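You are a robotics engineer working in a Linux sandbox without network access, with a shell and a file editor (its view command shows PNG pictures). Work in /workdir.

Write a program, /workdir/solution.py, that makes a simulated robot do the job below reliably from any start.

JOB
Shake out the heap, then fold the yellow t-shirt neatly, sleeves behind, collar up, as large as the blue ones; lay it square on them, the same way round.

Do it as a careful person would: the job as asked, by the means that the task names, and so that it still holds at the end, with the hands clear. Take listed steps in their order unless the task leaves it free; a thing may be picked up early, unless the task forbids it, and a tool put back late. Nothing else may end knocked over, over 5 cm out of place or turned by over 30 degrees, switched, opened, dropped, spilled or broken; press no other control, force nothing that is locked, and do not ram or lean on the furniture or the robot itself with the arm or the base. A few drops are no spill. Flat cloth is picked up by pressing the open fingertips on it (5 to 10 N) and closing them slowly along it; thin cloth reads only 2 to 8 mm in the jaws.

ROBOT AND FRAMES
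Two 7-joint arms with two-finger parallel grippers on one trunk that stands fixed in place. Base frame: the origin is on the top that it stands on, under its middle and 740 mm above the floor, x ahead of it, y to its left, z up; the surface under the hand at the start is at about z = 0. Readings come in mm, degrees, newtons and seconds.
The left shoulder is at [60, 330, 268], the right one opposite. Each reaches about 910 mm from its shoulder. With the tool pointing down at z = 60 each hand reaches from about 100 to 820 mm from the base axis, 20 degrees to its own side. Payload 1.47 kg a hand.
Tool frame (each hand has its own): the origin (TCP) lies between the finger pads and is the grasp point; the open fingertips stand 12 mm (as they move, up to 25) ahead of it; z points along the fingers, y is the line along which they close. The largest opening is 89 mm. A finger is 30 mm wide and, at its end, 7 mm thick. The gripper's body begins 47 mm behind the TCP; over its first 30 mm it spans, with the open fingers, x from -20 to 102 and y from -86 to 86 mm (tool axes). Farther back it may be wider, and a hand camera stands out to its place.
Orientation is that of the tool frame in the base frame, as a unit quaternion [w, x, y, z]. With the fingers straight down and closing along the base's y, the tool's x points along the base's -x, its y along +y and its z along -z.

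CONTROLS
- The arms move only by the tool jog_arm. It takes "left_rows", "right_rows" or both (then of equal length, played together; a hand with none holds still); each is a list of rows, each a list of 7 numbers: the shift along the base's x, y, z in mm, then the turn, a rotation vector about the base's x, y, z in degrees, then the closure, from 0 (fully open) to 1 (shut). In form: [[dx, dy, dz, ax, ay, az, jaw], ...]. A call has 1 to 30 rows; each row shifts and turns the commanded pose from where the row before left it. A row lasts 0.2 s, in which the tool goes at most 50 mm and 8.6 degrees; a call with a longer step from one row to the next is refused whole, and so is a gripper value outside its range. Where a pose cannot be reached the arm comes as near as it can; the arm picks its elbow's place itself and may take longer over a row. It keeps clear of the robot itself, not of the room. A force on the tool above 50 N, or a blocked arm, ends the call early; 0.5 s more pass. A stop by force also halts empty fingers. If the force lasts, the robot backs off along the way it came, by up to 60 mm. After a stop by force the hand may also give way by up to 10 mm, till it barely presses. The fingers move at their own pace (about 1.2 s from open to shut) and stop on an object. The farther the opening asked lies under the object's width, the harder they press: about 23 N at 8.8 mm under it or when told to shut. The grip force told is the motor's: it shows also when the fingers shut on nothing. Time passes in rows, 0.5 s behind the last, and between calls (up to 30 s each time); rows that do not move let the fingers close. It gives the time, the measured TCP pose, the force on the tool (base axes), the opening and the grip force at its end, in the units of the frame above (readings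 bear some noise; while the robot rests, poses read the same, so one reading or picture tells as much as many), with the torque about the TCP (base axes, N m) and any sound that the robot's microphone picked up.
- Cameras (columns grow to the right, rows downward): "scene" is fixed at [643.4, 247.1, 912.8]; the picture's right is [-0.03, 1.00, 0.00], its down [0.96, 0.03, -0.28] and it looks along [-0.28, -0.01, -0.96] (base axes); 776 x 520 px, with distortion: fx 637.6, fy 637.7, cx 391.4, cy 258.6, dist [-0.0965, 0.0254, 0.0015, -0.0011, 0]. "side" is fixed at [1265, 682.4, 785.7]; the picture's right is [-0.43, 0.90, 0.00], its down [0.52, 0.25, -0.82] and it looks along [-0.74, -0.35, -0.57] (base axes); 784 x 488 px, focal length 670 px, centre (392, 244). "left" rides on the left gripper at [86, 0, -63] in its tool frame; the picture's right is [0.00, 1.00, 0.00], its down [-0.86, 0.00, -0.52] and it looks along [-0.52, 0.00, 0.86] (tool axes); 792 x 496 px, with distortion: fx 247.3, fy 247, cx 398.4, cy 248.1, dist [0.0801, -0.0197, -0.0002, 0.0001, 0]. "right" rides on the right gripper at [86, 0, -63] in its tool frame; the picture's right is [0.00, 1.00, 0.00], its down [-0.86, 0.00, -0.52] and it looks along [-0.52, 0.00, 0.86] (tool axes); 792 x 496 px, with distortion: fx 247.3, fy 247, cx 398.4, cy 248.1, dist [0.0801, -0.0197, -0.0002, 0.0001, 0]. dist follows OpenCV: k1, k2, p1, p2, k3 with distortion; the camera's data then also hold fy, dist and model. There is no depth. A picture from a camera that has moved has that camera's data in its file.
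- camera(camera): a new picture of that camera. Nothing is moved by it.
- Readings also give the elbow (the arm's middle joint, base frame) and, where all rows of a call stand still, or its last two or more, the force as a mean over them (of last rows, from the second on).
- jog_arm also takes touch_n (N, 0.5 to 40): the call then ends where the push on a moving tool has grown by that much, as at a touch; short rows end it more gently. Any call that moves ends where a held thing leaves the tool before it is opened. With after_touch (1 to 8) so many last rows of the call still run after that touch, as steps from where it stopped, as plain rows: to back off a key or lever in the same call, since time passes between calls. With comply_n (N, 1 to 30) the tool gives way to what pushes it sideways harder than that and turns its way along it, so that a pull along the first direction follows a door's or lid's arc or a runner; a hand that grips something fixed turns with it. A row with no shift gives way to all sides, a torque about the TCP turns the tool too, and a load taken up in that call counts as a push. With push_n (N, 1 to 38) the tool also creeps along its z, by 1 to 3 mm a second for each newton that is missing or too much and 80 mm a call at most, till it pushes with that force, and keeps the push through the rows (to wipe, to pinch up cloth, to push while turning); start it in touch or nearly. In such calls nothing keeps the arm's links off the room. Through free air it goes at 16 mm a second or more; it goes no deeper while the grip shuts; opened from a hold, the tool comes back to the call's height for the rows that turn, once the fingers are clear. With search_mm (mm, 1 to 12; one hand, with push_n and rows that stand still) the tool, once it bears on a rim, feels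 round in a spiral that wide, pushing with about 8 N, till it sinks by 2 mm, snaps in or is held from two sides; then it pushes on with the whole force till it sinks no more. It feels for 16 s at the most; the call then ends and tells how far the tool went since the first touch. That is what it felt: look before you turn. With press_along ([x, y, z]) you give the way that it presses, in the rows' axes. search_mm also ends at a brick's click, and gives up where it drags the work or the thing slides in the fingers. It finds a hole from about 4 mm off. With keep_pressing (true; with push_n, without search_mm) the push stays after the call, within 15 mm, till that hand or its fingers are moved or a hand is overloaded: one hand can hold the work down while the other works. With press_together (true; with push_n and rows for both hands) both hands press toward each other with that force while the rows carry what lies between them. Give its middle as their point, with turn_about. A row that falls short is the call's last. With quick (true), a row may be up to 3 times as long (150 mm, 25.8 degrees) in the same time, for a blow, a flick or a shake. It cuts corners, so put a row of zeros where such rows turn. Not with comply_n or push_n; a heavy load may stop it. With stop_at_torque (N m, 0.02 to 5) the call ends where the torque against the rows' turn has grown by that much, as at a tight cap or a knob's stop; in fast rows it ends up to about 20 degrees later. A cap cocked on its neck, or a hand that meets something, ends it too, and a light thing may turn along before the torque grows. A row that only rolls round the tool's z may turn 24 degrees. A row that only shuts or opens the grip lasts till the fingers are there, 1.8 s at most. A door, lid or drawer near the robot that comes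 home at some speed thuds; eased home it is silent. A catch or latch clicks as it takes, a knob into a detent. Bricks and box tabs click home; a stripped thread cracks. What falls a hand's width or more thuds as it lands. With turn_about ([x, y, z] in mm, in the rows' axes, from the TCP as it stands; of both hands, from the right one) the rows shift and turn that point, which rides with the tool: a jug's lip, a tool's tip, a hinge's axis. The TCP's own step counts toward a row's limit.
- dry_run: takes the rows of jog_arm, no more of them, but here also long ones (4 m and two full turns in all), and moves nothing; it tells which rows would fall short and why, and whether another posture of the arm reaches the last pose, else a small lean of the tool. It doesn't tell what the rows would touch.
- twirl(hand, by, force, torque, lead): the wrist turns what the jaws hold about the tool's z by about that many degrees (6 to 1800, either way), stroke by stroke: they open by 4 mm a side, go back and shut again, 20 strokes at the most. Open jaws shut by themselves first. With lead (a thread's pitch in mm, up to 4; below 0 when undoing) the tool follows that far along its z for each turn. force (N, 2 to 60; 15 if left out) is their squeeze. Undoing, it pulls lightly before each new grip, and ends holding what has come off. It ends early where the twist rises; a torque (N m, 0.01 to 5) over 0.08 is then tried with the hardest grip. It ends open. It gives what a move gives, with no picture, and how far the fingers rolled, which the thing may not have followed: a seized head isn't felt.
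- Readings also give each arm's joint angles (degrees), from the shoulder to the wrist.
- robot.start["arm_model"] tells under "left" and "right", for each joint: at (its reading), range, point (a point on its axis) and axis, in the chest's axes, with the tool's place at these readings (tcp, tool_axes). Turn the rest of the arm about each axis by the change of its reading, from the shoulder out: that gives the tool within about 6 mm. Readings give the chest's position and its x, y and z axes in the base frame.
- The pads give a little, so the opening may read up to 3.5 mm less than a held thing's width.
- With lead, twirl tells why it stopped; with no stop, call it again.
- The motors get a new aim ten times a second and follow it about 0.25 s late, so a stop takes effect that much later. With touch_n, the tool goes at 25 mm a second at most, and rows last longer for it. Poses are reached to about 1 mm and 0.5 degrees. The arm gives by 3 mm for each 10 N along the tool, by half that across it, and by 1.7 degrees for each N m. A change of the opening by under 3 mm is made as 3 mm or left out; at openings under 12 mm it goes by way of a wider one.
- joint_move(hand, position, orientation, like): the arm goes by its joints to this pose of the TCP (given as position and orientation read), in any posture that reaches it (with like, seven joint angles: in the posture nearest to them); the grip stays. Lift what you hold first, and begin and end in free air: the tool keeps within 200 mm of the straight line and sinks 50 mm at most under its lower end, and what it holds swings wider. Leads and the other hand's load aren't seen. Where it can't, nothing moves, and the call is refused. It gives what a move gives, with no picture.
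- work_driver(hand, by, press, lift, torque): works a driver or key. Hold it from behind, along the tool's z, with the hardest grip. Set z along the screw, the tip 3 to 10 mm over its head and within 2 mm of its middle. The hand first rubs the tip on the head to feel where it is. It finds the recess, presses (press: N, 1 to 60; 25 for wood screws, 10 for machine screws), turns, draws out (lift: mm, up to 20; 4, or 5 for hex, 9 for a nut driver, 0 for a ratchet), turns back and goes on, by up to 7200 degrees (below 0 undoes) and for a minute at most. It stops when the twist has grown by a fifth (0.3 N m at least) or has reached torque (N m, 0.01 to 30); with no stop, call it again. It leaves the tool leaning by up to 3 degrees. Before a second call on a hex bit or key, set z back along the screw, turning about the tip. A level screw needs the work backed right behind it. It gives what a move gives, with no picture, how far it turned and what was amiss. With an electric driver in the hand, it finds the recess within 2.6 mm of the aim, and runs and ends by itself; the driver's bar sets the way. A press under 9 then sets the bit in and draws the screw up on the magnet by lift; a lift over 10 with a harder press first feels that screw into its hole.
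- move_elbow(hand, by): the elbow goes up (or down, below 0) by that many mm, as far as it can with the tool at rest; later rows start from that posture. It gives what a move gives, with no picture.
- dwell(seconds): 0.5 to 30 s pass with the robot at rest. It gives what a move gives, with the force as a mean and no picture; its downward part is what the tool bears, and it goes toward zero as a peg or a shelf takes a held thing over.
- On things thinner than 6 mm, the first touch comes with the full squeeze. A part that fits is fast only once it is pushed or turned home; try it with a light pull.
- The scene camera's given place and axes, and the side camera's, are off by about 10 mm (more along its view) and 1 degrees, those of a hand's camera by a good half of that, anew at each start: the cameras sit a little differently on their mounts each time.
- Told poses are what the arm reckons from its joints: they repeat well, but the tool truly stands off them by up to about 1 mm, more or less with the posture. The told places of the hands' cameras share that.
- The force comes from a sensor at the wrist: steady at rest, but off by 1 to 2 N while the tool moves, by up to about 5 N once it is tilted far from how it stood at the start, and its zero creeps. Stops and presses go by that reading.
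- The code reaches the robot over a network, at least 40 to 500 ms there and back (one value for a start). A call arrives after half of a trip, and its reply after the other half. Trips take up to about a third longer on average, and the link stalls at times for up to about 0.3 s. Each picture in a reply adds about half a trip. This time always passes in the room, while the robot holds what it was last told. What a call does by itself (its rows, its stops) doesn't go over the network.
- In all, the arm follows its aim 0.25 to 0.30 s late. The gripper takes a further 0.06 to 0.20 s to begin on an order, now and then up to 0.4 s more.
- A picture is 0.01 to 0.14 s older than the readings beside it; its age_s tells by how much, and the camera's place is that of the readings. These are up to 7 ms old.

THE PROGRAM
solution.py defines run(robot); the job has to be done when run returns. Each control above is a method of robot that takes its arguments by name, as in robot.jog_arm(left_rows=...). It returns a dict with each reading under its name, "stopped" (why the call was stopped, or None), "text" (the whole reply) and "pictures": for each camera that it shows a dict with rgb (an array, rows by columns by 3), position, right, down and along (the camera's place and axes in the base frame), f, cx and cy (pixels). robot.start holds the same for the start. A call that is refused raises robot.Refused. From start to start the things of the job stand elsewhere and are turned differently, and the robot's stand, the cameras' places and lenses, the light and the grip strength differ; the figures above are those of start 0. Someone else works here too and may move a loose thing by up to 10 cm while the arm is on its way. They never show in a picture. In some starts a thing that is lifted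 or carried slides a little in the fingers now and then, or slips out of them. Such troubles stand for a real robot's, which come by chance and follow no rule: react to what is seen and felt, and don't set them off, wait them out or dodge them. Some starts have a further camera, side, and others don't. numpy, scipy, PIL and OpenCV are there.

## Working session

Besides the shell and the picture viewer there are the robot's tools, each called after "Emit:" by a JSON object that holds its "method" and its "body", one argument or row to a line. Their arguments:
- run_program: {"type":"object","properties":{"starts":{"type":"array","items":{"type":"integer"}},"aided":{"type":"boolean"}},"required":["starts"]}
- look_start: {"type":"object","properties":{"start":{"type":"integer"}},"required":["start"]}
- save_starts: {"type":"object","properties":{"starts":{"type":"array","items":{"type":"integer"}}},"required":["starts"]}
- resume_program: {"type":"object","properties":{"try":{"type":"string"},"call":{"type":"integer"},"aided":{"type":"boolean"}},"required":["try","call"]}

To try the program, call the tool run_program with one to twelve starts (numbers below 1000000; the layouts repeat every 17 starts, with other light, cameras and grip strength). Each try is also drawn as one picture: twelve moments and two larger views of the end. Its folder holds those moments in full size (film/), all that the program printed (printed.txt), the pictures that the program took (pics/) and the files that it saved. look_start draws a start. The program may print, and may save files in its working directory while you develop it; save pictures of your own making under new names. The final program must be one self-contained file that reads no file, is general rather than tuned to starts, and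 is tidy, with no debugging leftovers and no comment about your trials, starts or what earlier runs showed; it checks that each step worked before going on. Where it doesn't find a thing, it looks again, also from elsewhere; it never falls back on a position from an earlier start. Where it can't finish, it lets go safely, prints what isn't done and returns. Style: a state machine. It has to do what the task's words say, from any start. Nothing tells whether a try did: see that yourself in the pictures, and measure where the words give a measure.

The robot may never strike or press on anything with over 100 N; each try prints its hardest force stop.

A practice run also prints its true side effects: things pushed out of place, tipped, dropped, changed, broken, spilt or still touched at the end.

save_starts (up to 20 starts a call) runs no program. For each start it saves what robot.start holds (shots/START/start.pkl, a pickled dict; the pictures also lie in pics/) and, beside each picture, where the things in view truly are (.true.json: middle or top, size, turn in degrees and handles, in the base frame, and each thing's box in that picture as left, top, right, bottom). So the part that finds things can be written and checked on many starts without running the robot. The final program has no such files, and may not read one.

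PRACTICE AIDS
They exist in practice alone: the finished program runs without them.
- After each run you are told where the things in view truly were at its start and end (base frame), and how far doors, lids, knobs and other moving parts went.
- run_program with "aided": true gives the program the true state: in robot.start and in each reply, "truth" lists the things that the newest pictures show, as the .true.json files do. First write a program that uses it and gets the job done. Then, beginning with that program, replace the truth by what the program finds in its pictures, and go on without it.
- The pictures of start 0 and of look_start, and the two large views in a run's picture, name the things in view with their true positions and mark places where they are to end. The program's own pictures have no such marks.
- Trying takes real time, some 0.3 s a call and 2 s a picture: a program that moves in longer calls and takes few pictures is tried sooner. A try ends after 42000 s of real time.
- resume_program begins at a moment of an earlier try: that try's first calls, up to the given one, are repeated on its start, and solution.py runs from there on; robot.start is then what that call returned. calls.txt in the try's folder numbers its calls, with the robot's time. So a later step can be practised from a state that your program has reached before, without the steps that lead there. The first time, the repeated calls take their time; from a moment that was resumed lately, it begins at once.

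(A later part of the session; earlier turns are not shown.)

```bash
cd /workdir; cat src/c_body.py src/d_sight.py
```

```text
# ---------------------------------------------------------------- the controls

WIDEST = 89.0


class Body:
    """The robot's controls with its newest readings."""

    def __init__(self, robot):
        self.robot, self.now = robot, robot.start
        chest = np.array(robot.start["chest position"], float)
        self.arms = {hand: Arm(robot.start["arm_model"][hand], chest, hand == "left") for hand in HANDS}
        self.opening = {hand: WIDEST for hand in HANDS}

    def call(self, control, **arguments):
        self.now = getattr(self.robot, control)(**arguments)
        return self.now

    def look(self, camera):
        return View(self.robot.camera(camera=camera)["pictures"][camera])

    def pose(self, hand):
        w, x, y, z = self.now[hand + "_orientation"]
        frame = Rotation.from_quat([x, y, z, w]).as_matrix()
        return self.now[hand + "_position"] + TIP * frame[:, 2], frame

    def posture(self, hand):
        return np.radians(self.now[hand + "_joint angles"])

    def spheres(self, hand):
        return self.arms[hand].spheres(self.posture(hand)[None])[0]

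    def width(self, hand):
        return self.now[hand + "_width"]

    def swing(self, hand, goal, splits=3):
        """Go straight by the joints to a posture, in pieces that keep the tool near a straight line."""
        start = self.posture(hand)
        if np.abs(goal - start).max() < 0.02:
            return
        steps = np.linspace(0, 1, 13)[:, None]
        path, frames = self.arms[hand].pose(start + steps * (goal - start))
        direct = (segment_distance(path, path[0], path[-1]).max() < 150
                  and path[:, 2].min() > min(path[0, 2], path[-1, 2]) - 35)
        if direct or not splits:
            x, y, z, w = Rotation.from_matrix(frames[-1]).as_quat()
            try:
                reply = self.call("joint_move", hand=hand, position=(path[-1] - TIP * frames[-1, :, 2]).tolist(),
                                  orientation=[float(w), float(x), float(y), float(z)],
                                  like=np.degrees(goal).tolist())
            except self.robot.Refused:
                if not splits:
                    Rows(self, [hand]).to({hand: (path[-1], frames[-1])}).play()
                    return
            else:
                if reply["stopped"]:
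                    raise Trouble(f"the {hand} arm was stopped: {reply['stopped']}")
                return
        self.swing(hand, (start + goal) / 2, splits - 1)
        self.swing(hand, goal, splits - 1)


class Rows:
    """Rows for one hand or both, built from poses and then played."""

    def __init__(self, body, hands):
        self.body = body
        self.poses = {hand: body.pose(hand) for hand in hands}
        self.opening = {hand: body.opening[hand] for hand in hands}
        self.rows = {hand: [] for hand in hands}

    def to(self, poses, speed=240.0, opening=None, least=1):
        """Go to the poses at a speed in mm/s, the jaws going evenly to an opening."""
        shifts = {hand: place - self.poses[hand][0] - TIP * (frame - self.poses[hand][1])[:, 2]
                  for hand, (place, frame) in poses.items()}
        turns = {hand: np.degrees(turn_between(self.poses[hand][1], poses[hand][1])) for hand in poses}
        count = max(least, *(int(np.ceil(max(norm(shifts[hand]) * 5 / speed, norm(turns[hand]) / max(8.2, speed / 30))))
                             for hand in poses))
        for hand in poses:
            goal = self.opening[hand] if opening is None else opening
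            for gap in np.linspace(self.opening[hand], goal, count + 1)[1:]:
                self.rows[hand].append(np.r_[shifts[hand] / count, turns[hand] / count, 1 - gap / WIDEST])
            self.poses[hand], self.opening[hand] = poses[hand], goal
        return self

    def by(self, shift, speed=240.0, opening=None, least=1):
        """Shift all hands alike, or each by its own shift."""
        shifts = shift if isinstance(shift, dict) else dict.fromkeys(self.poses, shift)
        return self.to({hand: (p + shifts[hand], frame) for hand, (p, frame) in self.poses.items()}, speed, opening, least)

    def rest(self, count):
        return self.by(np.zeros(3), least=count)

    def play(self, **options):
        rows = {hand: np.array(rows) for hand, rows in self.rows.items()}
        for first in range(0, len(next(iter(rows.values()))), 30):
            part = {hand: rows[hand][first:first + 30] for hand in rows}
            if any(norm(r[:, :3]).max() > 49.9 or norm(r[:, 3:6]).max() > 8.5 for r in part.values()):
                options["quick"] = True
            reply = self.body.call("jog_arm", **{hand + "_rows": part[hand].tolist() for hand in part}, **options)
            for hand in part:
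                reached = part[hand][-1, 6] == part[hand][0, 6] or not reply["stopped"]
                self.body.opening[hand] = (1 - part[hand][-1, 6]) * WIDEST if reached else self.body.width(hand)
            if reply["stopped"] and "touch_n" not in options:
                raise Trouble(f"the move was stopped: {reply['stopped']}")
            if reply["stopped"]:
                return


# ---------------------------------------------------------------- seeing

CAMERA_PLACE = np.array([86.0, 0.0, -63.0 - TIP])
CAMERA_AXES = np.array([[0, 1, 0], [-0.857, 0, -0.515], [-0.515, 0, 0.857]])
FINGER_SPHERES = np.array([(0, side * y, z - TIP, r) for side in (-1, 1)
                           for y, z, r in ((49, 3, 15), (50, -14, 17), (54, -32, 21), (72, -48, 24))]
                          + [(0, 0, -110, 44)], float)
POLE_SPHERES = np.array([(*(np.array(a) + t * np.subtract(b, a)), radius + 8) for a, b, radius in POLE
                         for t in np.linspace(0, 1, int(norm(np.subtract(b, a)) / radius) + 2)])


def tints(rgb, blur=0.8):
    """Warmth (yellow against blue), redness (red against green) and brightness of each pixel."""
    smooth = cv2.GaussianBlur(rgb.astype(np.float32), (0, 0), blur) + 3
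    red, green, blue = np.moveaxis(np.log(smooth), -1, 0)
    return (red + green) / 2 - blue, red - green, smooth.mean(2)


def yellowness(rgb):
    """Above 0 on the yellow shirt."""
    warmth, redness, brightness = tints(rgb)
    least = 0.54 - 0.14 * np.clip((35 - brightness) / 20, 0, 1)
    return np.minimum(warmth - least, np.minimum(redness + 0.05, 0.3 + 0.2 * warmth - redness) * 3)


def blueness(rgb):
    """Above 0 on the blue shirts."""
    warmth, redness, _ = tints(rgb, 1.2)
    return np.minimum(-0.09 - warmth, -0.1 - redness)


def grey_warmth(warmth, redness, brightness):
    """The warmth of grey things in a picture: the colder of its two peaks, grey and wood."""
    usable = (brightness > 45) & (brightness < 235) & (redness > -0.2)
    counts, edges = np.histogram(warmth[usable], bins=120, range=(-0.4, 0.8))
    counts, levels = np.sqrt(ndi.gaussian_filter1d(counts.astype(float), 2.5)), (edges[1:] + edges[:-1]) / 2
    wood = ndi.maximum_filter1d(np.r_[counts[27:], np.zeros(27)], 11)
    score = (counts + 0.05 * counts.max()) * (wood + 0.25 * counts.max()) * np.exp(-((levels - 0.04) / 0.3) ** 2)
    return levels[score.argmax()]


def find_room(views, bases):
    """Fit the table's outline to the wood in the views; the walls are where no veined floor shows beyond it."""
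    step = 6
    line = np.arange(-1410, 1411, step)
    cells = np.stack([*np.meshgrid(line, line, indexing="ij"), np.zeros((len(line),) * 2)], -1)
    wood, plain, veins = np.zeros((3,) + cells.shape[:2], np.float32)
    for view in views:
        warmth, redness, brightness = tints(view.rgb, 1.2)
        warmth = warmth - grey_warmth(warmth, redness, brightness)
        telling = (brightness > 35) & (warmth > -0.2) & (warmth < 0.8) & (redness > -0.25)
        votes = np.where(telling, np.where(warmth > 0.135, 1, -1), 0).astype(np.float32)
        shade = np.log(view.rgb.mean(2, dtype=np.float32) + 5)
        grain = np.abs(cv2.GaussianBlur(shade, (0, 0), 1.5) - cv2.GaussianBlur(shade, (0, 0), 4))
        grain = cv2.medianBlur(np.clip(grain * 3000, 0, 255).astype(np.uint8), 31).astype(np.float32)
        pixels = view.project(cells)
        votes = cv2.remap(votes, pixels, None, cv2.INTER_NEAREST) * (norm(cells - view.position) < 3 * view.position[2])
        wood += votes > 0
        plain += votes < 0
        veins += (votes < 0) * cv2.remap(grain, pixels, None, cv2.INTER_NEAREST)
    score = np.where(wood > 0, 1, np.where(plain > 0, -0.6, 0)).astype(np.float32)
    fits = []
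    for angle in np.arange(180.0):
        turned = cv2.warpAffine(score, cv2.getRotationMatrix2D((len(line) // 2,) * 2, -angle, 1), score.shape)
        inside = cv2.boxFilter(turned, -1, (int(TABLE_DEPTH / step), int(TABLE_LENGTH / step)),
                               normalize=False, borderType=cv2.BORDER_CONSTANT)
        for base in bases:
            inside[np.abs(line - base @ heading(angle)) > TABLE_LENGTH / 2 - 30] = -1e8
            inside[:, np.abs(line - base @ heading(angle + 90)) > TABLE_DEPTH / 2 - 30] = -1e8
        i, j = np.unravel_index(inside.argmax(), inside.shape)
        fits.append((inside[i, j], angle, line[i], line[j]))
    _, angle, middle_u, middle_v = max(fits)
    u, v = cells @ heading(angle) - middle_u, cells @ heading(angle + 90) - middle_v
    known = (plain > 0) & (wood == 0)

    def floor_share(beyond, beside):
        strip = known & (beyond > 30) & (beyond < 300) & beside
        return (veins[strip] > 25 * plain[strip]).sum() / (50 + strip.sum())

    side = np.sign(sum(s * (floor_share(s * u - TABLE_LENGTH / 2, np.abs(v) < 300)
                            - floor_share(s * v - TABLE_DEPTH / 2, np.abs(u) < TABLE_LENGTH / 2)) for s in (1, -1))) or 1
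    return Room(angle - 180 * (side < 0), side * middle_u + TABLE_LENGTH / 2, side * middle_v + TABLE_DEPTH / 2)


def unhidden(eye, points, spheres):
    """Whether each point can be seen from the eye past the spheres (x, y, z, radius). Eyes may be many."""
    rays = points - eye[..., None, :]
    length = norm(rays)[..., None]
    centres = spheres[..., :3] - eye[..., None, :]
    along = rays @ np.swapaxes(centres, -1, -2) / length
    nearest = np.clip(along, 0, length)
    squares = (centres ** 2).sum(-1)[..., None, :] - 2 * along * nearest + nearest ** 2
    return (squares > spheres[..., None, :, 3] ** 2).all(-1)


def with_radii(centres, radii):
    return np.concatenate([centres, np.broadcast_to(radii[:, None], centres.shape[:-1] + (1,))], -1)


def own_blinds(centres, position, frame):
    """The spheres of an arm that can stand before its own hand camera."""
    fingers = position[..., None, :] + FINGER_SPHERES[:, :3] @ np.swapaxes(frame, -1, -2)
    return np.concatenate([with_radii(centres[..., :WRIST, :], RADII[:WRIST] + 10),
                           with_radii(fingers, FINGER_SPHERES[:, 3])], -2)


class Grid:
    """Level cells; columns run along the base's x, rows along its y."""

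    def __init__(self, origin, step):
        self.origin, self.step = origin, step

    def index(self, points):
        return (np.asarray(points)[..., :2] - self.origin[:2]) / self.step

    def place(self, indices):
        indices = np.asarray(indices, float)
        return np.concatenate([self.origin[:2] + indices * self.step, 0 * indices[..., :1]], -1)

    def at(self, values, points):
        column, row = np.moveaxis(self.index(points), -1, 0)
        found = ndi.map_coordinates(values, [np.ravel(row), np.ravel(column)], order=1, mode="nearest")
        return found.reshape(row.shape)


class Chart(Grid):
    """A level square as seen from above, put together from views, the most trusted first."""

    def __init__(self, centre, half, views, room, height=4.0, step=2.0):
        super().__init__(at_height(centre, height) - [half, half, 0], step)
        line = np.arange(int(2 * half / step) // 5 * 5) * step
        self.cells = self.origin + np.stack([*np.meshgrid(line, line), np.zeros((len(line),) * 2)], -1)
        self.source = np.full(self.cells.shape[:2], -1)
        self.layers = []
        coarse = self.cells[2::5, 2::5]
        for index, view in enumerate(views):
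            pixels = view.project(self.cells)
            clear = unhidden(view.position, coarse.reshape(-1, 3), view.blinds).reshape(coarse.shape[:2])
            if view.position[2] > SHELF_HEIGHT:
                for level in (SHELF_HEIGHT, min(SHELF_HEIGHT + 200, view.position[2])):
                    crossing = coarse + (view.position - coarse) * level / view.position[2]
                    clear &= crossing @ room.axes[1] < room.wall - SHELF_DEPTH - 15
            seen = np.kron(clear, np.ones((5, 5), bool))
            seen &= view.holds(pixels)
            self.source[seen & (self.source < 0)] = index
            self.layers.append((view, pixels, seen))

    def each(self, measure):
        """A measure of the pictures on the chart, view by view, with what each view sees."""
        return [(cv2.remap(measure(view.rgb), pixels, None, cv2.INTER_LINEAR), seen)
                for view, pixels, seen in self.layers]

    def merged(self, measure, unknown=-1):
        layers = self.each(measure)
        merged = np.full_like(layers[0][0], unknown)
        for index, (values, _) in enumerate(layers):
            merged[self.source == index] = values[self.source == index]
        return merged


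def largest_patch(mask):
    labels, count = ndi.label(ndi.binary_opening(mask, iterations=1))
    if not count:
        return np.zeros_like(mask)
    return ndi.binary_fill_holes(labels == np.bincount(labels.ravel())[1:].argmax() + 1)


class Outline:
    """The outline of a patch on a grid: its rim in steps of about 8 mm, with the way inward at each."""

    def __init__(self, grid, mask):
        self.grid, self.mask = grid, mask
        self.area = mask.sum() * grid.step ** 2
        inner, outer = (cv2.distanceTransform(m.astype(np.uint8), cv2.DIST_L2, 5) for m in (mask, ~mask))
        self.depth = (inner - outer - mask + 0.5) * grid.step
        stride = int(8 / grid.step)
        self.points = grid.place(np.argwhere(mask[::stride, ::stride])[:, ::-1] * stride)
        self.centre = self.points.mean(0)
        contour = max(cv2.findContours(mask.astype(np.uint8), cv2.RETR_EXTERNAL, cv2.CHAIN_APPROX_NONE)[0], key=len)
        line = ndi.gaussian_filter1d(grid.place(contour[::-1, 0]), 3.5 / grid.step, axis=0, mode="wrap")
        line = np.r_[line, line[:1]]
        along = np.r_[0, np.cumsum(norm(np.diff(line, axis=0)))]
        steps = np.linspace(0, along[-1], max(int(along[-1] / 8), 8), endpoint=False)
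        self.rim = np.stack([np.interp(steps, along, column) for column in line.T], 1)
        self.inward = np.cross(UP, unit(ndi.gaussian_filter1d(self.rim, 2.2, axis=0, order=1, mode="wrap")))

    def inside(self, points):
        """How far inside the outline the points lie."""
        return self.grid.at(self.depth, points)

    def extent(self, start, direction):
        """How far the patch reaches from a point in a direction."""
        steps = np.arange(0, 400.0)
        return np.max(steps[self.inside(start + steps[:, None] * direction) > 0], initial=0)

    def box(self, eye=None, height=0.0):
        """The rectangle along the patch's four edges. An eye beyond an edge also sees the flank under it."""
        angle = cv2.minAreaRect(self.rim[:, :2].astype(np.float32))[2]
        for _ in range(3):
            frame, edges, slopes = Frame(self.centre, angle), [], []
            for outward in heading(angle + np.array([-90.0, 0, 90, 180])):
                out, along = (self.rim - frame.origin) @ outward, (self.rim - frame.origin) @ np.cross(UP, outward)
                on_edge = (out > 0) & (np.abs(along - (along.max() + along.min()) / 2) < 0.36 * np.ptp(along))
                edges.append(np.percentile(out[on_edge], 60))
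                slopes.append(np.polyfit(along[on_edge], out[on_edge], 1)[0])
                if eye is not None:
                    edges[-1] -= max((eye - frame.origin) @ outward - edges[-1], 0) * height / eye[2]
            angle -= np.degrees(np.median(slopes))
        right, top, left, bottom = edges
        return Box(frame.at([(right - left) / 2, (top - bottom) / 2]), frame.angle, [right + left, top + bottom], height)

    def features(self):
        """The shape as seen from each point of the rim, in that point's own axes."""
        count = len(self.rim)
        axes = np.stack([self.inward, np.cross(self.inward, UP)], 1)
        steps = np.array([2, 4, 7, 12, 20, 34])
        steps = np.r_[steps, -steps]
        neighbours = self.rim[(np.arange(count)[:, None] + steps) % count] - self.rim[:, None]
        neighbours = neighbours @ np.swapaxes(axes, 1, 2) / (4.0 * np.abs(steps)[:, None])
        radii = np.repeat([45.0, 95, 170, 270, 390], 9)
        fan = heading(np.outer([34, 30, 26, 20, 15], np.arange(-4, 5)).ravel())[:, :2] * radii[:, None]
        around = np.tanh(self.inside(self.rim[:, None] + fan @ axes) / (0.3 * radii))
        middle = (axes @ (self.centre - self.rim)[..., None])[..., 0] / 120
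        whole = np.tile([self.area / 4e4 - 2.7, count / 50 - 3.5], (count, 1))
        return np.c_[neighbours.reshape(count, -1), around, middle, whole].astype(np.float32)


# The right half of the flat shirt's outline, from the middle of the hem.
HEM, ARMPIT, CUFF, SLEEVE_TIP = (170, 0), (170, 265), (206, 260), (262, 340)
SHOULDER_TIP, NECK_SIDE, NAPE = (149, 427), (54, 473), (0, 462)
LENGTH = NECK_SIDE[1]


def pattern(folds=None):
    """Points round the flat shirt. Folds tell for each side (1, -1) that is folded in how far out the fold lies."""
    halves = []
    for side in (1, -1):
        corners = [HEM, ARMPIT, CUFF, SLEEVE_TIP, SHOULDER_TIP]
        if folds and side in folds:
            corners = [(folds[side], 0), (folds[side], np.interp(folds[side], *zip(NECK_SIDE, SHOULDER_TIP)))]
        corners = np.array([(0, 0), *corners, NECK_SIDE, NAPE]) * [side, 1]
        halves += [np.linspace(a, b, int(norm(b - a) / 15) + 1, endpoint=False) for a, b in zip(corners, corners[1:])]
    return np.concatenate(halves)


def fit_pattern(outline, points, angles):
    """The frame in which the pattern's points lie best on the outline, with how far inside each then lies."""
    def depths(pose):
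        return outline.inside(Frame([pose[0], pose[1], 0], pose[2] / 3).at(points))

    fits = []
    for angle in angles:
        pose = np.r_[(outline.centre - 240 * heading(angle))[:2], 3 * angle]
        for scale in (25, 6):
            fit = least_squares(depths, pose, loss="cauchy", f_scale=scale, max_nfev=25,
                                jac=lambda p: np.stack([depths(p + d) - depths(p - d) for d in np.eye(3)], 1) / 2)
            pose = fit.x
        fits.append((fit.cost, pose))
    pose = min(fits, key=lambda fit: fit[0])[1]
    return Frame([pose[0], pose[1], 0], pose[2] / 3), depths(pose)


def find_collar(views, frame, neck, height, play=24):
    """Look for the dark band of the front neckline under a point of the frame. Gives its contrast and its shift."""
    arc = np.radians(np.arange(-60, 61, 6.0))
    normal = np.stack([np.sin(arc), -np.cos(arc)], 1)
    shifts = np.stack(np.meshgrid(*[np.arange(-play, play + 1, 2.0)] * 2), -1).reshape(-1, 2)
    best = (0.0, np.zeros(2))
    for view in views:
        probes = frame.at(neck + 70 * normal[::4]) + height * UP
        pixels = view.project(probes)
        if not (unhidden(view.position, probes, view.blinds).all() and view.holds(pixels).all()):
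            continue
        shade = np.log(cv2.GaussianBlur(view.rgb.mean(2, dtype=np.float32), (0, 0), 1.1) + 5)
        for radius in (50, 58, 66):
            rings = [neck + [0, radius - 64] + shifts[:, None] + (radius + d) * normal for d in (-11, 0, 11)]
            inner, band, outer = (cv2.remap(shade, view.project(frame.at(ring) + height * UP), None, cv2.INTER_LINEAR)
                                  for ring in rings)
            contrast = np.clip(np.minimum(inner, outer) - band, -0.1, 0.12).mean(1)
            best = max(best, (contrast.max(), shifts[contrast.argmax()]), key=lambda found: found[0])
    return best
```

```bash
cd /workdir; cat src/e_moves.py src/f_plans.py
```

```text
# ---------------------------------------------------------------- moving the hands

PINCH_OPENING, PINCH_FORCE = 42.0, 7.0
INSET = PINCH_OPENING + 7   # how far inside an edge the inner finger is set
HOVER = 105.0


class Reach:
    """A coarse table of how hard it is for a hand to be at a place, with its best lean."""
    LEVELS = np.array([5, 140, 280, 420, 560, 700])
    LINE = np.arange(-950, 951, 50.0)

    def __init__(self, planner, hand):
        arm = planner.arms[hand]
        self.base = arm.base
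        cells = np.stack(np.meshgrid(self.LINE, self.LINE, self.LEVELS, indexing="ij"), -1)
        near = (norm(cells[..., :2]) < 960) & (planner.room.on_table(cells + arm.base) > -330)
        away = cells[near]
        costs = []
        for extra in (0, 25, -25):
            radius, z = norm(away[:, :2]), away[:, 2]
            lean = np.maximum(np.clip((z - 200) * 0.22, 0, 75) * np.clip((radius - 220) / 250, 0, 1),
                              np.clip((np.hypot(radius, 0.5 * z) - 660) * 0.27, 0, 70)) + extra
            lean = np.where(z < 100, np.clip(lean, -30, 30), np.minimum(lean, 90))
            q, miss = arm.postures(away + arm.base, tool_down(bearing(away), lean, bearing(away)), planner.rng, 0)
            costs.append(planner.strain(hand, q, miss, planner.columns[other(hand)])
                         + (lean / np.where(z < 100, 25, 70)) ** 2)
        self.costs = np.full(near.shape, 40.0)
        self.costs[near] = np.minimum(np.min(costs, 0), 40)

    def cost(self, points):
        x, y, z = np.moveaxis(points - self.base, -1, 0)
        index = [(x - self.LINE[0]) / 50, (y - self.LINE[0]) / 50, np.interp(z, self.LEVELS, range(len(self.LEVELS)))]
        return ndi.map_coordinates(self.costs, np.reshape(index, (3, -1)), order=1, mode="nearest").reshape(x.shape)


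class Grip:
    """A pinch near an edge: the point under the inner finger, which stays where it is, and the way out to the edge."""

    def __init__(self, held, outward, play=10.0, height=8.0):
        self.held, self.outward, self.play = at_height(held, height), unit(at_height(outward, 0)), play
        self.middle = self.held + self.outward * PINCH_OPENING / 2

    def yaws(self, base):
        """The two yaws of the tool that close the jaws across the edge, the easier first."""
        radial = bearing(self.held - base)
        turn = wrap(2 * (bearing(self.outward) + 90 - radial)) / 2
        return [radial + turn, radial + turn - np.copysign(180, turn)]

    def keys(self, yaw):
        return [Key(self.middle + UP * HOVER, yaw, 12, 35, self.play + 10), Key(self.middle, yaw, 0, 30, self.play)]


class Handler:
    """Moves the hands about, looks with them, pinches cloth and lets it go."""

    def __init__(self, body, room):
        self.body, self.room = body, room
        self.planner = Planner(body.arms, room)
        self.rng = self.planner.rng
        self.reach = {hand: Reach(self.planner, hand) for hand in HANDS}
        self.bases = {hand: arm.base for hand, arm in body.arms.items()}
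        self.posts = [(np.zeros(3), 46.0)] + [(base, 52.0) for base in self.bases.values()]

    def free(self, points):
        """How far the points lie from the walls, the table's edges, the robot's feet and the pile."""
        gaps = [norm((points - post)[..., :2]) - radius - 12 for post, radius in self.posts]
        return np.minimum.reduce(gaps + [self.room.on_table(points), self.room.pile.outside(points)])

    def pair_cost(self, left, right):
        """How hard it is for the two hands to be at these points at once, without the arms crossing."""
        shares = np.linspace(0.3, 1, 4)[:, None]
        arms = [self.bases[hand][:2] + shares * (points - self.bases[hand])[..., None, :2]
                for hand, points in zip(HANDS, (left, right))]
        gap = norm(arms[0][..., :, None, :] - arms[1][..., None, :, :])
        gap[..., -1, -1] += 60
        return (self.reach["left"].cost(left) + self.reach["right"].cost(right)
                + (np.maximum(190 - gap.min((-1, -2)), 0) / 25) ** 2)

    # ---- going about with empty hands

    def steps(self, goals):
        """Joint moves that bring the hands to these postures in turn; where they block each other, one steps aside."""
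        body, planner = self.body, self.planner

        def orders():
            yield list(goals.items())
            yield list(goals.items())[::-1]
            for hand in HANDS * 3:
                busy = np.linspace(body.posture(other(hand)), goals[other(hand)], 5)
                refuge = self.aside(hand, busy, False)
                if refuge is not None:
                    yield [(hand, refuge), (other(hand), goals[other(hand)]), (hand, goals[hand])]

        for order in orders():
            stands = {hand: body.posture(hand) for hand in HANDS}
            steps = []
            for hand, goal in order:
                if np.abs(goal - stands[hand]).max() < 0.02:
                    continue
                others = body.arms[other(hand)].spheres(stands[other(hand)][None])[0]
                clear = planner.clearance(hand, goal[None], others)[0] > 8
                route = planner.route(hand, stands[hand], goal, others, HOVER) if clear else None
                if route is None:
                    break
                steps += [(hand, posture) for posture in route]
                stands[hand] = goal
            else:
                return steps
        raise Trouble("there is no free way for the arms")

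    def travel(self, goals):
        """Bring empty hands to these postures, planning anew where an arm comes out otherwise than asked."""
        goals = {**{hand: self.body.posture(hand) for hand in HANDS}, **goals}
        for _ in range(4):
            for hand, posture in self.steps(goals):
                self.body.swing(hand, posture)
                arrived = posture is goals[hand] or np.array_equal(posture, goals[hand])
                if arrived:
                    goals[hand] = self.body.posture(hand)
                if np.abs(self.body.posture(hand) - posture).max() > 0.2:
                    break
            else:
                return
        raise Trouble("the arms do not take the postures asked")

    def aside(self, hand, postures, carrying=True):
        """A posture for an idle hand, clear of the other arm in these postures and of what hangs from it; or None."""
        arm, now = self.body.arms[hand], self.body.posture(hand)
        around = self.rng.uniform(-150, 150, 250)
        places = arm.base + heading(around) * self.rng.uniform(220, 500, (250, 1)) + UP * self.rng.uniform(170, 310, (250, 1))
        q, miss = arm.postures(places, tool_down(around + self.rng.uniform(-60, 60, 250)), self.rng, 0.3)
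        q, miss = np.r_[now[None], q], np.r_[0, miss]
        busy = self.body.arms[other(hand)].spheres(np.r_[postures, (postures[1:] + postures[:-1]) / 2])[:, 4:]
        cloth = np.array([at_height(p, z) for p in busy[:, -1] for z in np.arange(0, p[2], 130)])
        centres = arm.spheres(q)[:, 4:]
        gap = sphere_gaps(centres, RADII[4:], busy.reshape(-1, 3), np.tile(RADII[4:], len(busy))).min(1)
        brush = sphere_gaps(centres, RADII[4:], cloth, 0).min(1) if carrying else np.inf
        strain = self.planner.strain(hand, q, miss)
        cost = strain + (np.maximum(70 - gap, 0) / 20) ** 2 + (np.maximum(150 - brush, 0) / 50) ** 2 + self.effort(now, q)
        cost[0] -= 1
        best = cost.argmin()
        return q[best] if gap[best] > 20 and strain[best] < 10 else None

    @staticmethod
    def effort(start, goals):
        """How far the postures are from the start; swinging the whole arm round counts most, above all past the pole."""
        past_pole = (goals[..., 0] + 0.7 * goals[..., 2] > 1.85) != (start[0] + 0.7 * start[2] > 1.85)
        return 0.5 * np.abs(goals - start).max(-1) + 0.8 * (goals[..., 0] - start[0]) ** 2 + 4 * past_pole

    def lookout(self, hand, points, weights, others, watcher=None):
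        """A posture in which the hand's camera sees the most of the points, from as steeply above as can be."""
        arm, count = self.body.arms[hand], 260
        middle = np.average(points, 0, weights + 1e-6)
        size = np.clip(norm(points - middle).max(), 170, 330)
        eyes = middle + self.rng.normal(size=(count, 3)) * [130, 130, 0]
        eyes += (arm.base - middle) * self.rng.uniform(0, 0.7, (count, 1)) ** 2
        eyes[:, 2] = size * self.rng.uniform(1.15, 1.9, count).clip(260 / size, 600 / size)
        level = tool_down(bearing(eyes - arm.base) + self.rng.uniform(-130, 130, count))
        aim = unit(middle + self.rng.normal(size=(count, 3)) * [40, 40, 0] - eyes)
        pivot = np.cross(level @ unit([-0.33, 0, 0.94]), aim)
        frames = spin(unit(pivot) * np.arcsin(norm(pivot))[:, None]) @ level
        places = eyes - frames @ CAMERA_PLACE
        q, miss = arm.postures(places, frames, self.rng, 0.3)
        centres = arm.spheres(q)
        local = (points - eyes[:, None]) @ frames @ CAMERA_AXES.T
        seen = (np.abs(local[..., 0]) < 1.35 * local[..., 2]) & (np.abs(local[..., 1]) < 0.9 * local[..., 2])
        seen &= unhidden(eyes, points, own_blinds(centres, places, frames))
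        seen &= unhidden(eyes, points, POLE_SPHERES if others is None else np.r_[POLE_SPHERES, with_radii(others, RADII + 12)])
        steep = unit(eyes[:, None] - points)[..., 2]
        cost = (self.planner.strain(hand, q, miss, others) + 0.5 * self.effort(self.body.posture(hand), q)
                + 12 * np.average(1 - seen * steep ** 1.5, 1, weights + 1e-6) + 30 * (places[:, 2] < 175))
        if watcher is not None:
            eye, watched = watcher
            cost += 25 * (~unhidden(np.tile(eye, (count, 1)), watched, with_radii(centres, RADII + 20))).mean(1)
        best = cost.argmin()
        return cost[best], q[best], eyes[best], seen[best]

    def view(self, camera):
        """A new picture, with the spheres that may hide things in it."""
        view = self.body.look(camera)
        view.blinds = np.concatenate([POLE_SPHERES] + [
            own_blinds(self.body.spheres(hand), *self.body.pose(hand)) if hand == camera
            else with_radii(self.body.spheres(hand), RADII + 14) for hand in HANDS])
        return view

    def survey(self, points):
        """Views of the points from both hands and from the scene camera, the best first."""
        points = points[self.rng.permutation(len(points))[:90]]
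        ones = np.ones(len(points))
        found = {hand: self.lookout(hand, points, ones, None) for hand in HANDS}
        first = min(HANDS, key=lambda hand: found[hand][0])
        _, posture, eye, seen = found[first]
        others = self.body.arms[first].spheres(posture[None])[0]
        second = self.lookout(other(first), points, ones + 5 * ~seen, others, (eye, points))[1]
        self.travel({other(first): second, first: posture})
        return [self.view(camera) for camera in (first, other(first), "scene")]

    # ---- pinching and carrying

    def plan(self, keys):
        """Courses along the keys of one hand or both, or None."""
        for order in [list(keys), list(keys)[::-1]][:len(keys)]:
            courses, others = {}, self.planner.columns[other(order[0])]
            if len(keys) == 2:
                others = np.array([np.r_[others[:GRIPPER], key.position + TOOL_SPHERES[:, :3] @ key.frame().T]
                                   for key in keys[order[1]]])
            for hand in order:
                courses[hand] = self.planner.shape(hand, keys[hand], others=others)
                if not courses[hand].ok:
                    break
                others = self.body.arms[hand].spheres(courses[hand].postures)
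            else:
                return courses
            if len(courses) == 1:
                return None
        return None

    def pinch(self, courses, grips):
        """Go to the courses' first key, come down to the second and pinch the cloth up."""
        goals = {hand: course.postures[0] for hand, course in courses.items()}
        if len(courses) == 1:
            (hand, course), = courses.items()
            goals = {other(hand): self.aside(other(hand), course.postures), **goals}
            if goals[other(hand)] is None:
                raise Trouble("there is no place for the idle arm")
        self.travel(goals)
        for hand, course in courses.items():
            posture = self.body.posture(hand)[None]
            if self.planner.roll(hand, posture, course.positions[None], course.frames[None])[0][0] > 12:
                raise Trouble(f"the {hand} arm cannot do the move from the posture it took")
        down = poses(courses, 1)
        near = {hand: (place + 35 * UP, frame) for hand, (place, frame) in down.items()}
        Rows(self.body, courses).to(near, 150, PINCH_OPENING, 4).to(down, 90).play()
        inward = {hand: frame[:, 1] * (frame[:, 1] @ (grips[hand].held - place)) * 0.85 for hand, (place, frame) in down.items()}
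        (Rows(self.body, courses).rest(2).by(inward, opening=0.0, least=5)
         .play(push_n=PINCH_FORCE, press_along=[0, 0, -1]))
        self.check_hold(courses)

    def check_hold(self, hands):
        for hand in hands:
            if self.body.width(hand) < 1.0:
                raise Trouble(f"the {hand} hand holds no cloth")

    def let_go(self, courses):
        """Open a little, stroke the pinched cloth flat on the way to the last key but one, and leave by the last."""
        gap = max(self.body.width(hand) for hand in courses) + 24
        (Rows(self.body, courses).by(0.6 * UP, opening=gap, least=2).by(0.4 * UP)
         .to(poses(courses, -2), 120).to(poses(courses, -1), 250).by(10 * UP, opening=WIDEST).play())

    def let_go_anywhere(self):
        """After a trouble: lower what hangs from the hands, open them and rise clear of the table."""
        body = self.body
        busy = [hand for hand in HANDS if body.opening[hand] < WIDEST - 5 or body.pose(hand)[0][2] < HOVER - 15]
        if not busy:
            return
        for lowering in (True, False):
            places = {hand: body.pose(hand)[0] for hand in busy}
            shifts = {hand: self.vertical(hand, HOVER + 25 - z if (z > HOVER + 25) == lowering else 0.0)
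                      for hand, (_, _, z) in places.items()}
            if lowering:
                Rows(body, busy).by(shifts).by(3 * UP, opening=60.0, least=4).play()
            else:
                Rows(body, busy).by(shifts, 150).by(3 * UP, opening=WIDEST, least=2).play()

    def vertical(self, hand, wanted):
        """As much of a shift straight up or down as the arm has room for."""
        place, frame = self.body.pose(hand)
        posture, others = self.body.posture(hand)[None], self.body.spheres(other(hand))
        allowed = max(self.planner.strain(hand, posture, 0, others)[0] + 2, 12)
        shares = np.linspace(0, 1, 6)
        positions = place + shares[:, None, None] * np.array([0 * UP, wanted * UP])
        worst = self.planner.roll(hand, np.repeat(posture, 6, 0), positions, np.tile(frame, (6, 2, 1, 1)), others)[0]
        return np.max(shares[worst < allowed], initial=0) * wanted * UP


def poses(courses, index):
    return {hand: course.pose(index) for hand, course in courses.items()}


# ---------------------------------------------------------------- planning the folds, the way to the pile and the layings

FLAP_ROLL = 4.0       # a fold comes out this much short of the line that the cloth is mirrored about
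STROKE = 45.0         # how far the fingers stroke on after letting go
SHOULDER_GRIP = 76.0  # how far from the middle the shoulders are taken for the last fold
CORNER_INSET = INSET + 16
TRAIL = 185.0         # a folded shirt drawn by a corner follows like a trailer of this length


def fold_path(held, target):
    """The arc from held points to their targets, as low as lets the cloth peel off the table without dragging."""
    shares = np.array([0.12, 0.3, 0.5, 0.7, 0.88, 1.0])[:, None]
    heights = np.array([0.35, 0.68, 0.8, 0.68, 0.35, 0.0])[:, None]
    radius = np.maximum(norm((target - held)[..., :2]) / 2, 28)
    return held[..., None, :] + shares * (target - held)[..., None, :] + heights * radius[..., None, None] * UP


def fold_keys(grip, target, yaw):
    """Pinch, carry over to the target with the fingers leaning back toward the fold, stroke on and leave."""
    ahead = unit((target - grip.held) * [1, 1, 0])
    back = bearing(-ahead)
    keys = [Key(place, yaw, 8, 35, 15, (lean, back))
            for place, lean in zip(fold_path(grip.held, target), (0, 0, 6, 14, 22, 26))]
    return grip.keys(yaw) + keys + [Key(target + STROKE * ahead + 3 * UP, yaw, 8, 35, 15, (26, back)),
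                                    Key(target + STROKE * ahead + HOVER * UP, yaw, 25, 35, 25, (10, back))]


def side_fold(frame, side, fold, hem=HEM[0], sleeve=(245, 325)):
    """Held points and targets for folding a side in along a line, given where its hem and its sleeve reach to."""
    held = np.array([(hem - INSET, 32), (sleeve[0] - INSET, sleeve[1])], float)
    targets = np.c_[2 * (fold + FLAP_ROLL) - held[:, 0], held[:, 1]]
    return frame.at(held * [side, 1]) + 8 * UP, frame.at(targets * [side, 1]) + 16 * UP


def half_fold(frame, length, shoulder=463):
    """Held points and targets for bringing the shoulders over onto the hem, so that the result is this long."""
    held = np.array([(SHOULDER_GRIP, shoulder - INSET), (-SHOULDER_GRIP, shoulder - INSET)], float)
    targets = np.c_[held[:, 0], 2 * (LENGTH - length + 2 * FLAP_ROLL) - held[:, 1] - 2 * 0]
    return frame.at(held) + 10 * UP, frame.at(targets) + 24 * UP


class Tow:
    """The ways in which one hand can draw the folded shirt by one corner onto the pile, grown backward from there."""
    STEP, CELL, SECTOR = 35.0, 28.0, 8.0
    BENDS = np.array([0, 1 / 600, -1 / 600, 1 / 280, -1 / 280, 1 / 170, -1 / 170])

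    def __init__(self, handler, hand, corner, size):
        self.handler, self.hand, self.corner, self.size = handler, hand, corner, size
        self.lead = norm(size / 2) - CORNER_INSET
        self.skew = bearing(corner * size) - 90
        pile = handler.room.pile
        angle = np.array([pile.angle + self.skew])
        tail, cost = pile.origin + (self.lead - TRAIL) * heading(angle), np.array([2.0 * (corner[1] > 0)])
        self.costs = np.full((80, 80, int(360 / self.SECTOR)), 40.0)
        layers, first = [(tail, angle, cost, np.array([-1]))], 0
        for depth in range(40):
            parent = np.repeat(np.arange(len(angle)), len(self.BENDS))
            bend = np.tile(self.BENDS, len(angle))
            turn = np.degrees(bend * self.STEP)
            tail, angle = tail[parent] - self.STEP * heading(angle[parent] - turn / 2), angle[parent] - turn
            cost = cost[parent] + 0.08 + (200 * bend) ** 2 * (0.3 + 1.5 * 0.75 ** depth) + self.hardship(tail, angle)
            cells = np.ravel_multi_index(self.cells(tail, angle), self.costs.shape)
            order = np.argsort(cost)
            keep = order[np.unique(cells[order], return_index=True)[1]]
            keep = keep[cost[keep] < self.costs.flat[cells[keep]]]
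            if not len(keep):
                break
            self.costs.flat[cells[keep]] = cost[keep]
            tail, angle, cost = tail[keep], angle[keep], cost[keep]
            layers.append((tail, angle, cost, first + parent[keep]))
            first += len(layers[-2][0])
        self.tails, self.angles, self.totals, self.parents = (np.concatenate(part) for part in zip(*layers))
        self.costs = ndi.minimum_filter(self.costs, 2, mode="wrap")

    def cells(self, tails, angles):
        x, y = np.clip(tails[:, :2] / self.CELL + 40, 0, 79).astype(int).T
        return x, y, (angles // self.SECTOR).astype(int) % self.costs.shape[2]

    def hardship(self, tails, angles):
        """Corners may brush the robot's feet, but the shirt must stay on the table and the hand within reach."""
        handler = self.handler
        shirt = Box(tails + (TRAIL - self.lead) * heading(angles), angles - self.skew, self.size)
        brush = sum((np.maximum(radius + 10 - shirt.outside(post), 0) / 45) ** 4 for post, radius in handler.posts)
        overhang = np.maximum(5 - handler.room.on_table(shirt.corners()), 0).max(1) / 25
        return brush + overhang ** 2 + (handler.reach[self.hand].cost(tails + TRAIL * heading(angles) + 50 * UP) / 9) ** 2

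    def tail(self, shirt):
        angle = shirt.angle + self.skew
        return shirt.origin + (self.lead - TRAIL) * heading(angle), angle

    def cost(self, shirts):
        return self.costs[self.cells(*self.tail(shirts))]

    def way(self, shirt):
        """The best way from where the shirt lies: its cost, and the hand's places and headings along it."""
        tail, angle = self.tail(shirt)
        misses = norm(self.tails - tail) ** 2 + norm(self.tails - tail + TRAIL * (heading(self.angles) - heading(angle))) ** 2
        totals = self.totals + misses / 400
        chain = [totals.argmin()]
        while self.parents[chain[-1]] >= 0:
            chain.append(self.parents[chain[-1]])
        angles = np.degrees(np.unwrap(np.radians(np.r_[angle, self.angles[chain]])))[1:]
        return totals.min(), self.tails[chain] + TRAIL * heading(angles), angles


def tow_keys(grip, places, angles, yaw, pile):
    """Pinch the corner, draw it along low, raise it ahead of the pile and set it down there."""
    turned = yaw + angles - angles[0] + wrap(angles[0] - bearing(grip.outward))
    heights = np.interp(ndi.minimum_filter1d(pile.outside(places), 3), [30, 150], [pile.height + 30, 30])
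    heights[-1] = pile.height + 18
    chosen = np.arange(len(places) - 1, 0, -2)[::-1] if len(places) > 1 else [0]
    keys = [Key(at_height(places[i], heights[i]), turned[i], 22, 35, 22) for i in chosen]
    end, ahead = at_height(places[-1], heights[-1]), heading(angles[-1])
    return (grip.keys(yaw) + [Key(grip.held + 18 * UP, yaw, 10, 35, 15)] + keys
            + [Key(end + 0.6 * STROKE * ahead + 12 * UP, turned[-1], 22, 35, 22),
               Key(end + 0.6 * STROKE * ahead + HOVER * UP, turned[-1], 25, 35, 25)])


class Spots:
    """Places all over the table for laying the shirt out. The grips end at a spot's origin, the cloth trails up."""

    def __init__(self, handler, tows, size):
        self.handler, room = handler, handler.room
        u, v, angle = np.meshgrid(np.arange(room.end - TABLE_LENGTH, room.end, 30.0),
                                  np.arange(room.wall - TABLE_DEPTH, room.wall, 30.0), np.arange(0, 360, 12.0))
        frames = Frame(u.reshape(-1, 1) * room.axes[0] + v.reshape(-1, 1) * room.axes[1], angle.ravel())
        usable = handler.free(frames.at([(0, 0), (0, 150), (0, 300)])).min(1) > 30
        self.frames = frames = frames[usable]
        cramped = (np.maximum(25 - handler.free(frames.at(pattern()[::3])), 0) / 14) ** 2
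        folds = [side_fold(frames, side, size[0] / 2) for side in (1, -1)] + [half_fold(frames, size[1])]
        folded = Frame(frames.at([0, size[1] / 2]), frames.angle + 180)
        costs = np.full(u.size, 60.0)
        costs[usable] = np.minimum(cramped.max(1) + sum(self.fold_cost(*fold).min(0) for fold in folds)
                                   + np.min([tow.cost(folded) for tow in tows], 0), 60)
        nearby = ndi.uniform_filter(costs.reshape(u.shape), 3, mode=["nearest", "nearest", "wrap"])
        self.folding = (costs + nearby.ravel())[usable] / 2   # how hard the rest of the job is from each spot
        self.best = frames[self.folding.argmin()]

    def fold_cost(self, held, targets):
        """With the left hand at the first point, and with it at the second."""
        a, b = (np.stack([held[..., k, :], (held + targets)[..., k, :] / 2, targets[..., k, :]], -2) for k in (0, 1))
        return np.array([self.handler.pair_cost(a, b).max(-1), self.handler.pair_cost(b, a).max(-1)])

    def holding(self, points):
        """How hard it is to take two points of the laid cloth: with the left hand at the first, and at the second."""
        places = self.frames.at(points) + 8 * UP
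        return self.fold_cost(places, places)

    def layings(self, grips, span, hang, width, liking):
        """Ways to lift the cloth by its grips and lay it out by drawing it along, the best first: cost and keys.
        Liking gives more cost for each spot, by the side (1, -1) of it at which the left hand ends."""
        handler, frames = self.handler, self.frames
        footprint = np.stack(np.meshgrid(np.linspace(-width, width, 4) / 2, np.linspace(-20, hang, 5)), -1).reshape(-1, 2)
        cramped = (np.maximum(30 - handler.free(frames.at(footprint)), 0) ** 2).mean(1) / 60
        starts = frames.at([(-span / 2, hang + 40), (span / 2, hang + 40)])
        cramped += (np.maximum(60 - handler.room.from_walls(starts), 0) ** 2).sum(1) / 300
        options = []
        for side in (1, -1)[:len(grips)]:
            base = cramped + liking(side)
            near = np.argsort(base)[:2500]
            spots = frames[near]
            offsets = {hand: side * span / 2 * (1 if hand == "left" else -1) for hand in grips}
            for share in (1.0, 0.8):
                shares = np.array([1, 0.7, 0.35, 0])
                heights = (10 + shares * share * (hang + 40))[:, None] * UP
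                paths = {hand: spots.at(np.c_[offset + 0 * shares, shares * (hang + 40)]) + heights
                         for hand, offset in offsets.items()}
                if len(grips) == 2:
                    cost = handler.pair_cost(paths["left"], paths["right"]).max(1)
                else:
                    cost = sum(handler.reach[hand].cost(path).max(1) for hand, path in paths.items())
                cost = cost + base[near] + 4 * (share < 1)
                options += [(cost[i], side, spots[i], {hand: path[i] for hand, path in paths.items()})
                            for i in np.argsort(cost)[:80]]
        tried = []
        for cost, side, spot, paths in sorted(options, key=lambda option: option[0]):
            path = np.concatenate(list(paths.values()))
            if all(norm(path - earlier).max() > 70 for earlier in tried):
                tried.append(path)
                yield cost, side, spot, self.lay_keys(grips, paths, -spot.up)

    def lay_keys(self, grips, paths, ahead):
        """Pinch, rise in two keys to the top of the path, come down it, stroke on and leave."""
        middle = np.mean([grip.held for grip in grips.values()], 0)
        top = np.mean([path[0] for path in paths.values()], 0)
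        pair = len(grips) == 2
        turn = 0.0
        if pair:
            turn = (wrap(bearing(paths["left"][0] - paths["right"][0]) - 90)
                    - wrap(bearing(grips["left"].held - grips["right"].held) - 90))
        keys = {}
        for hand, grip in grips.items():
            base, path = self.handler.bases[hand], paths[hand]
            radial = bearing(grip.held - base)
            last_radial = radial + wrap(bearing(path[-1] - base) - radial)
            yaw = grip.yaws(base)[0]
            if pair:
                # The pinched edge, which lies across the jaws, is to end pointing ahead.
                last_yaw = yaw + turn + wrap(bearing(ahead) - bearing(grip.outward) - turn).clip(-70, 70)
            else:
                last_yaw = last_radial + wrap(2 * (bearing(ahead) + 90 - last_radial)) / 2
            twist = (yaw - radial + last_yaw - last_radial) / 2
            if abs(twist) > 95:
                yaw, last_yaw = yaw - np.copysign(180, twist), last_yaw - np.copysign(180, twist)
            swing = 35 if pair else 70
            rise = []
            for share, height in ((0.1, 0.3), (0.55, 0.8)):
                out = spin(np.radians(share * turn) * UP) @ (grip.held - middle)
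                out = unit(out) * min(0.92 * norm(out), norm(path[0] - top))
                rise.append(Key(at_height(middle + share * (top - middle) + out, height * top[2]),
                                yaw + share * (last_yaw - yaw), 80 * height, 70 * height, swing + 15))
            down = [Key(place, last_yaw, roll, pitch, swing)
                    for place, roll, pitch in zip(path, (85, 75, 55, 28), (65, 55, 45, 35))]
            beyond = path[-1] + STROKE * ahead
            keys[hand] = grip.keys(yaw) + rise + down + [Key(beyond + 3 * UP, last_yaw, 28, 35, swing),
                                                         Key(beyond + HOVER * UP, last_yaw, 40, 40, swing)]
        return keys
```

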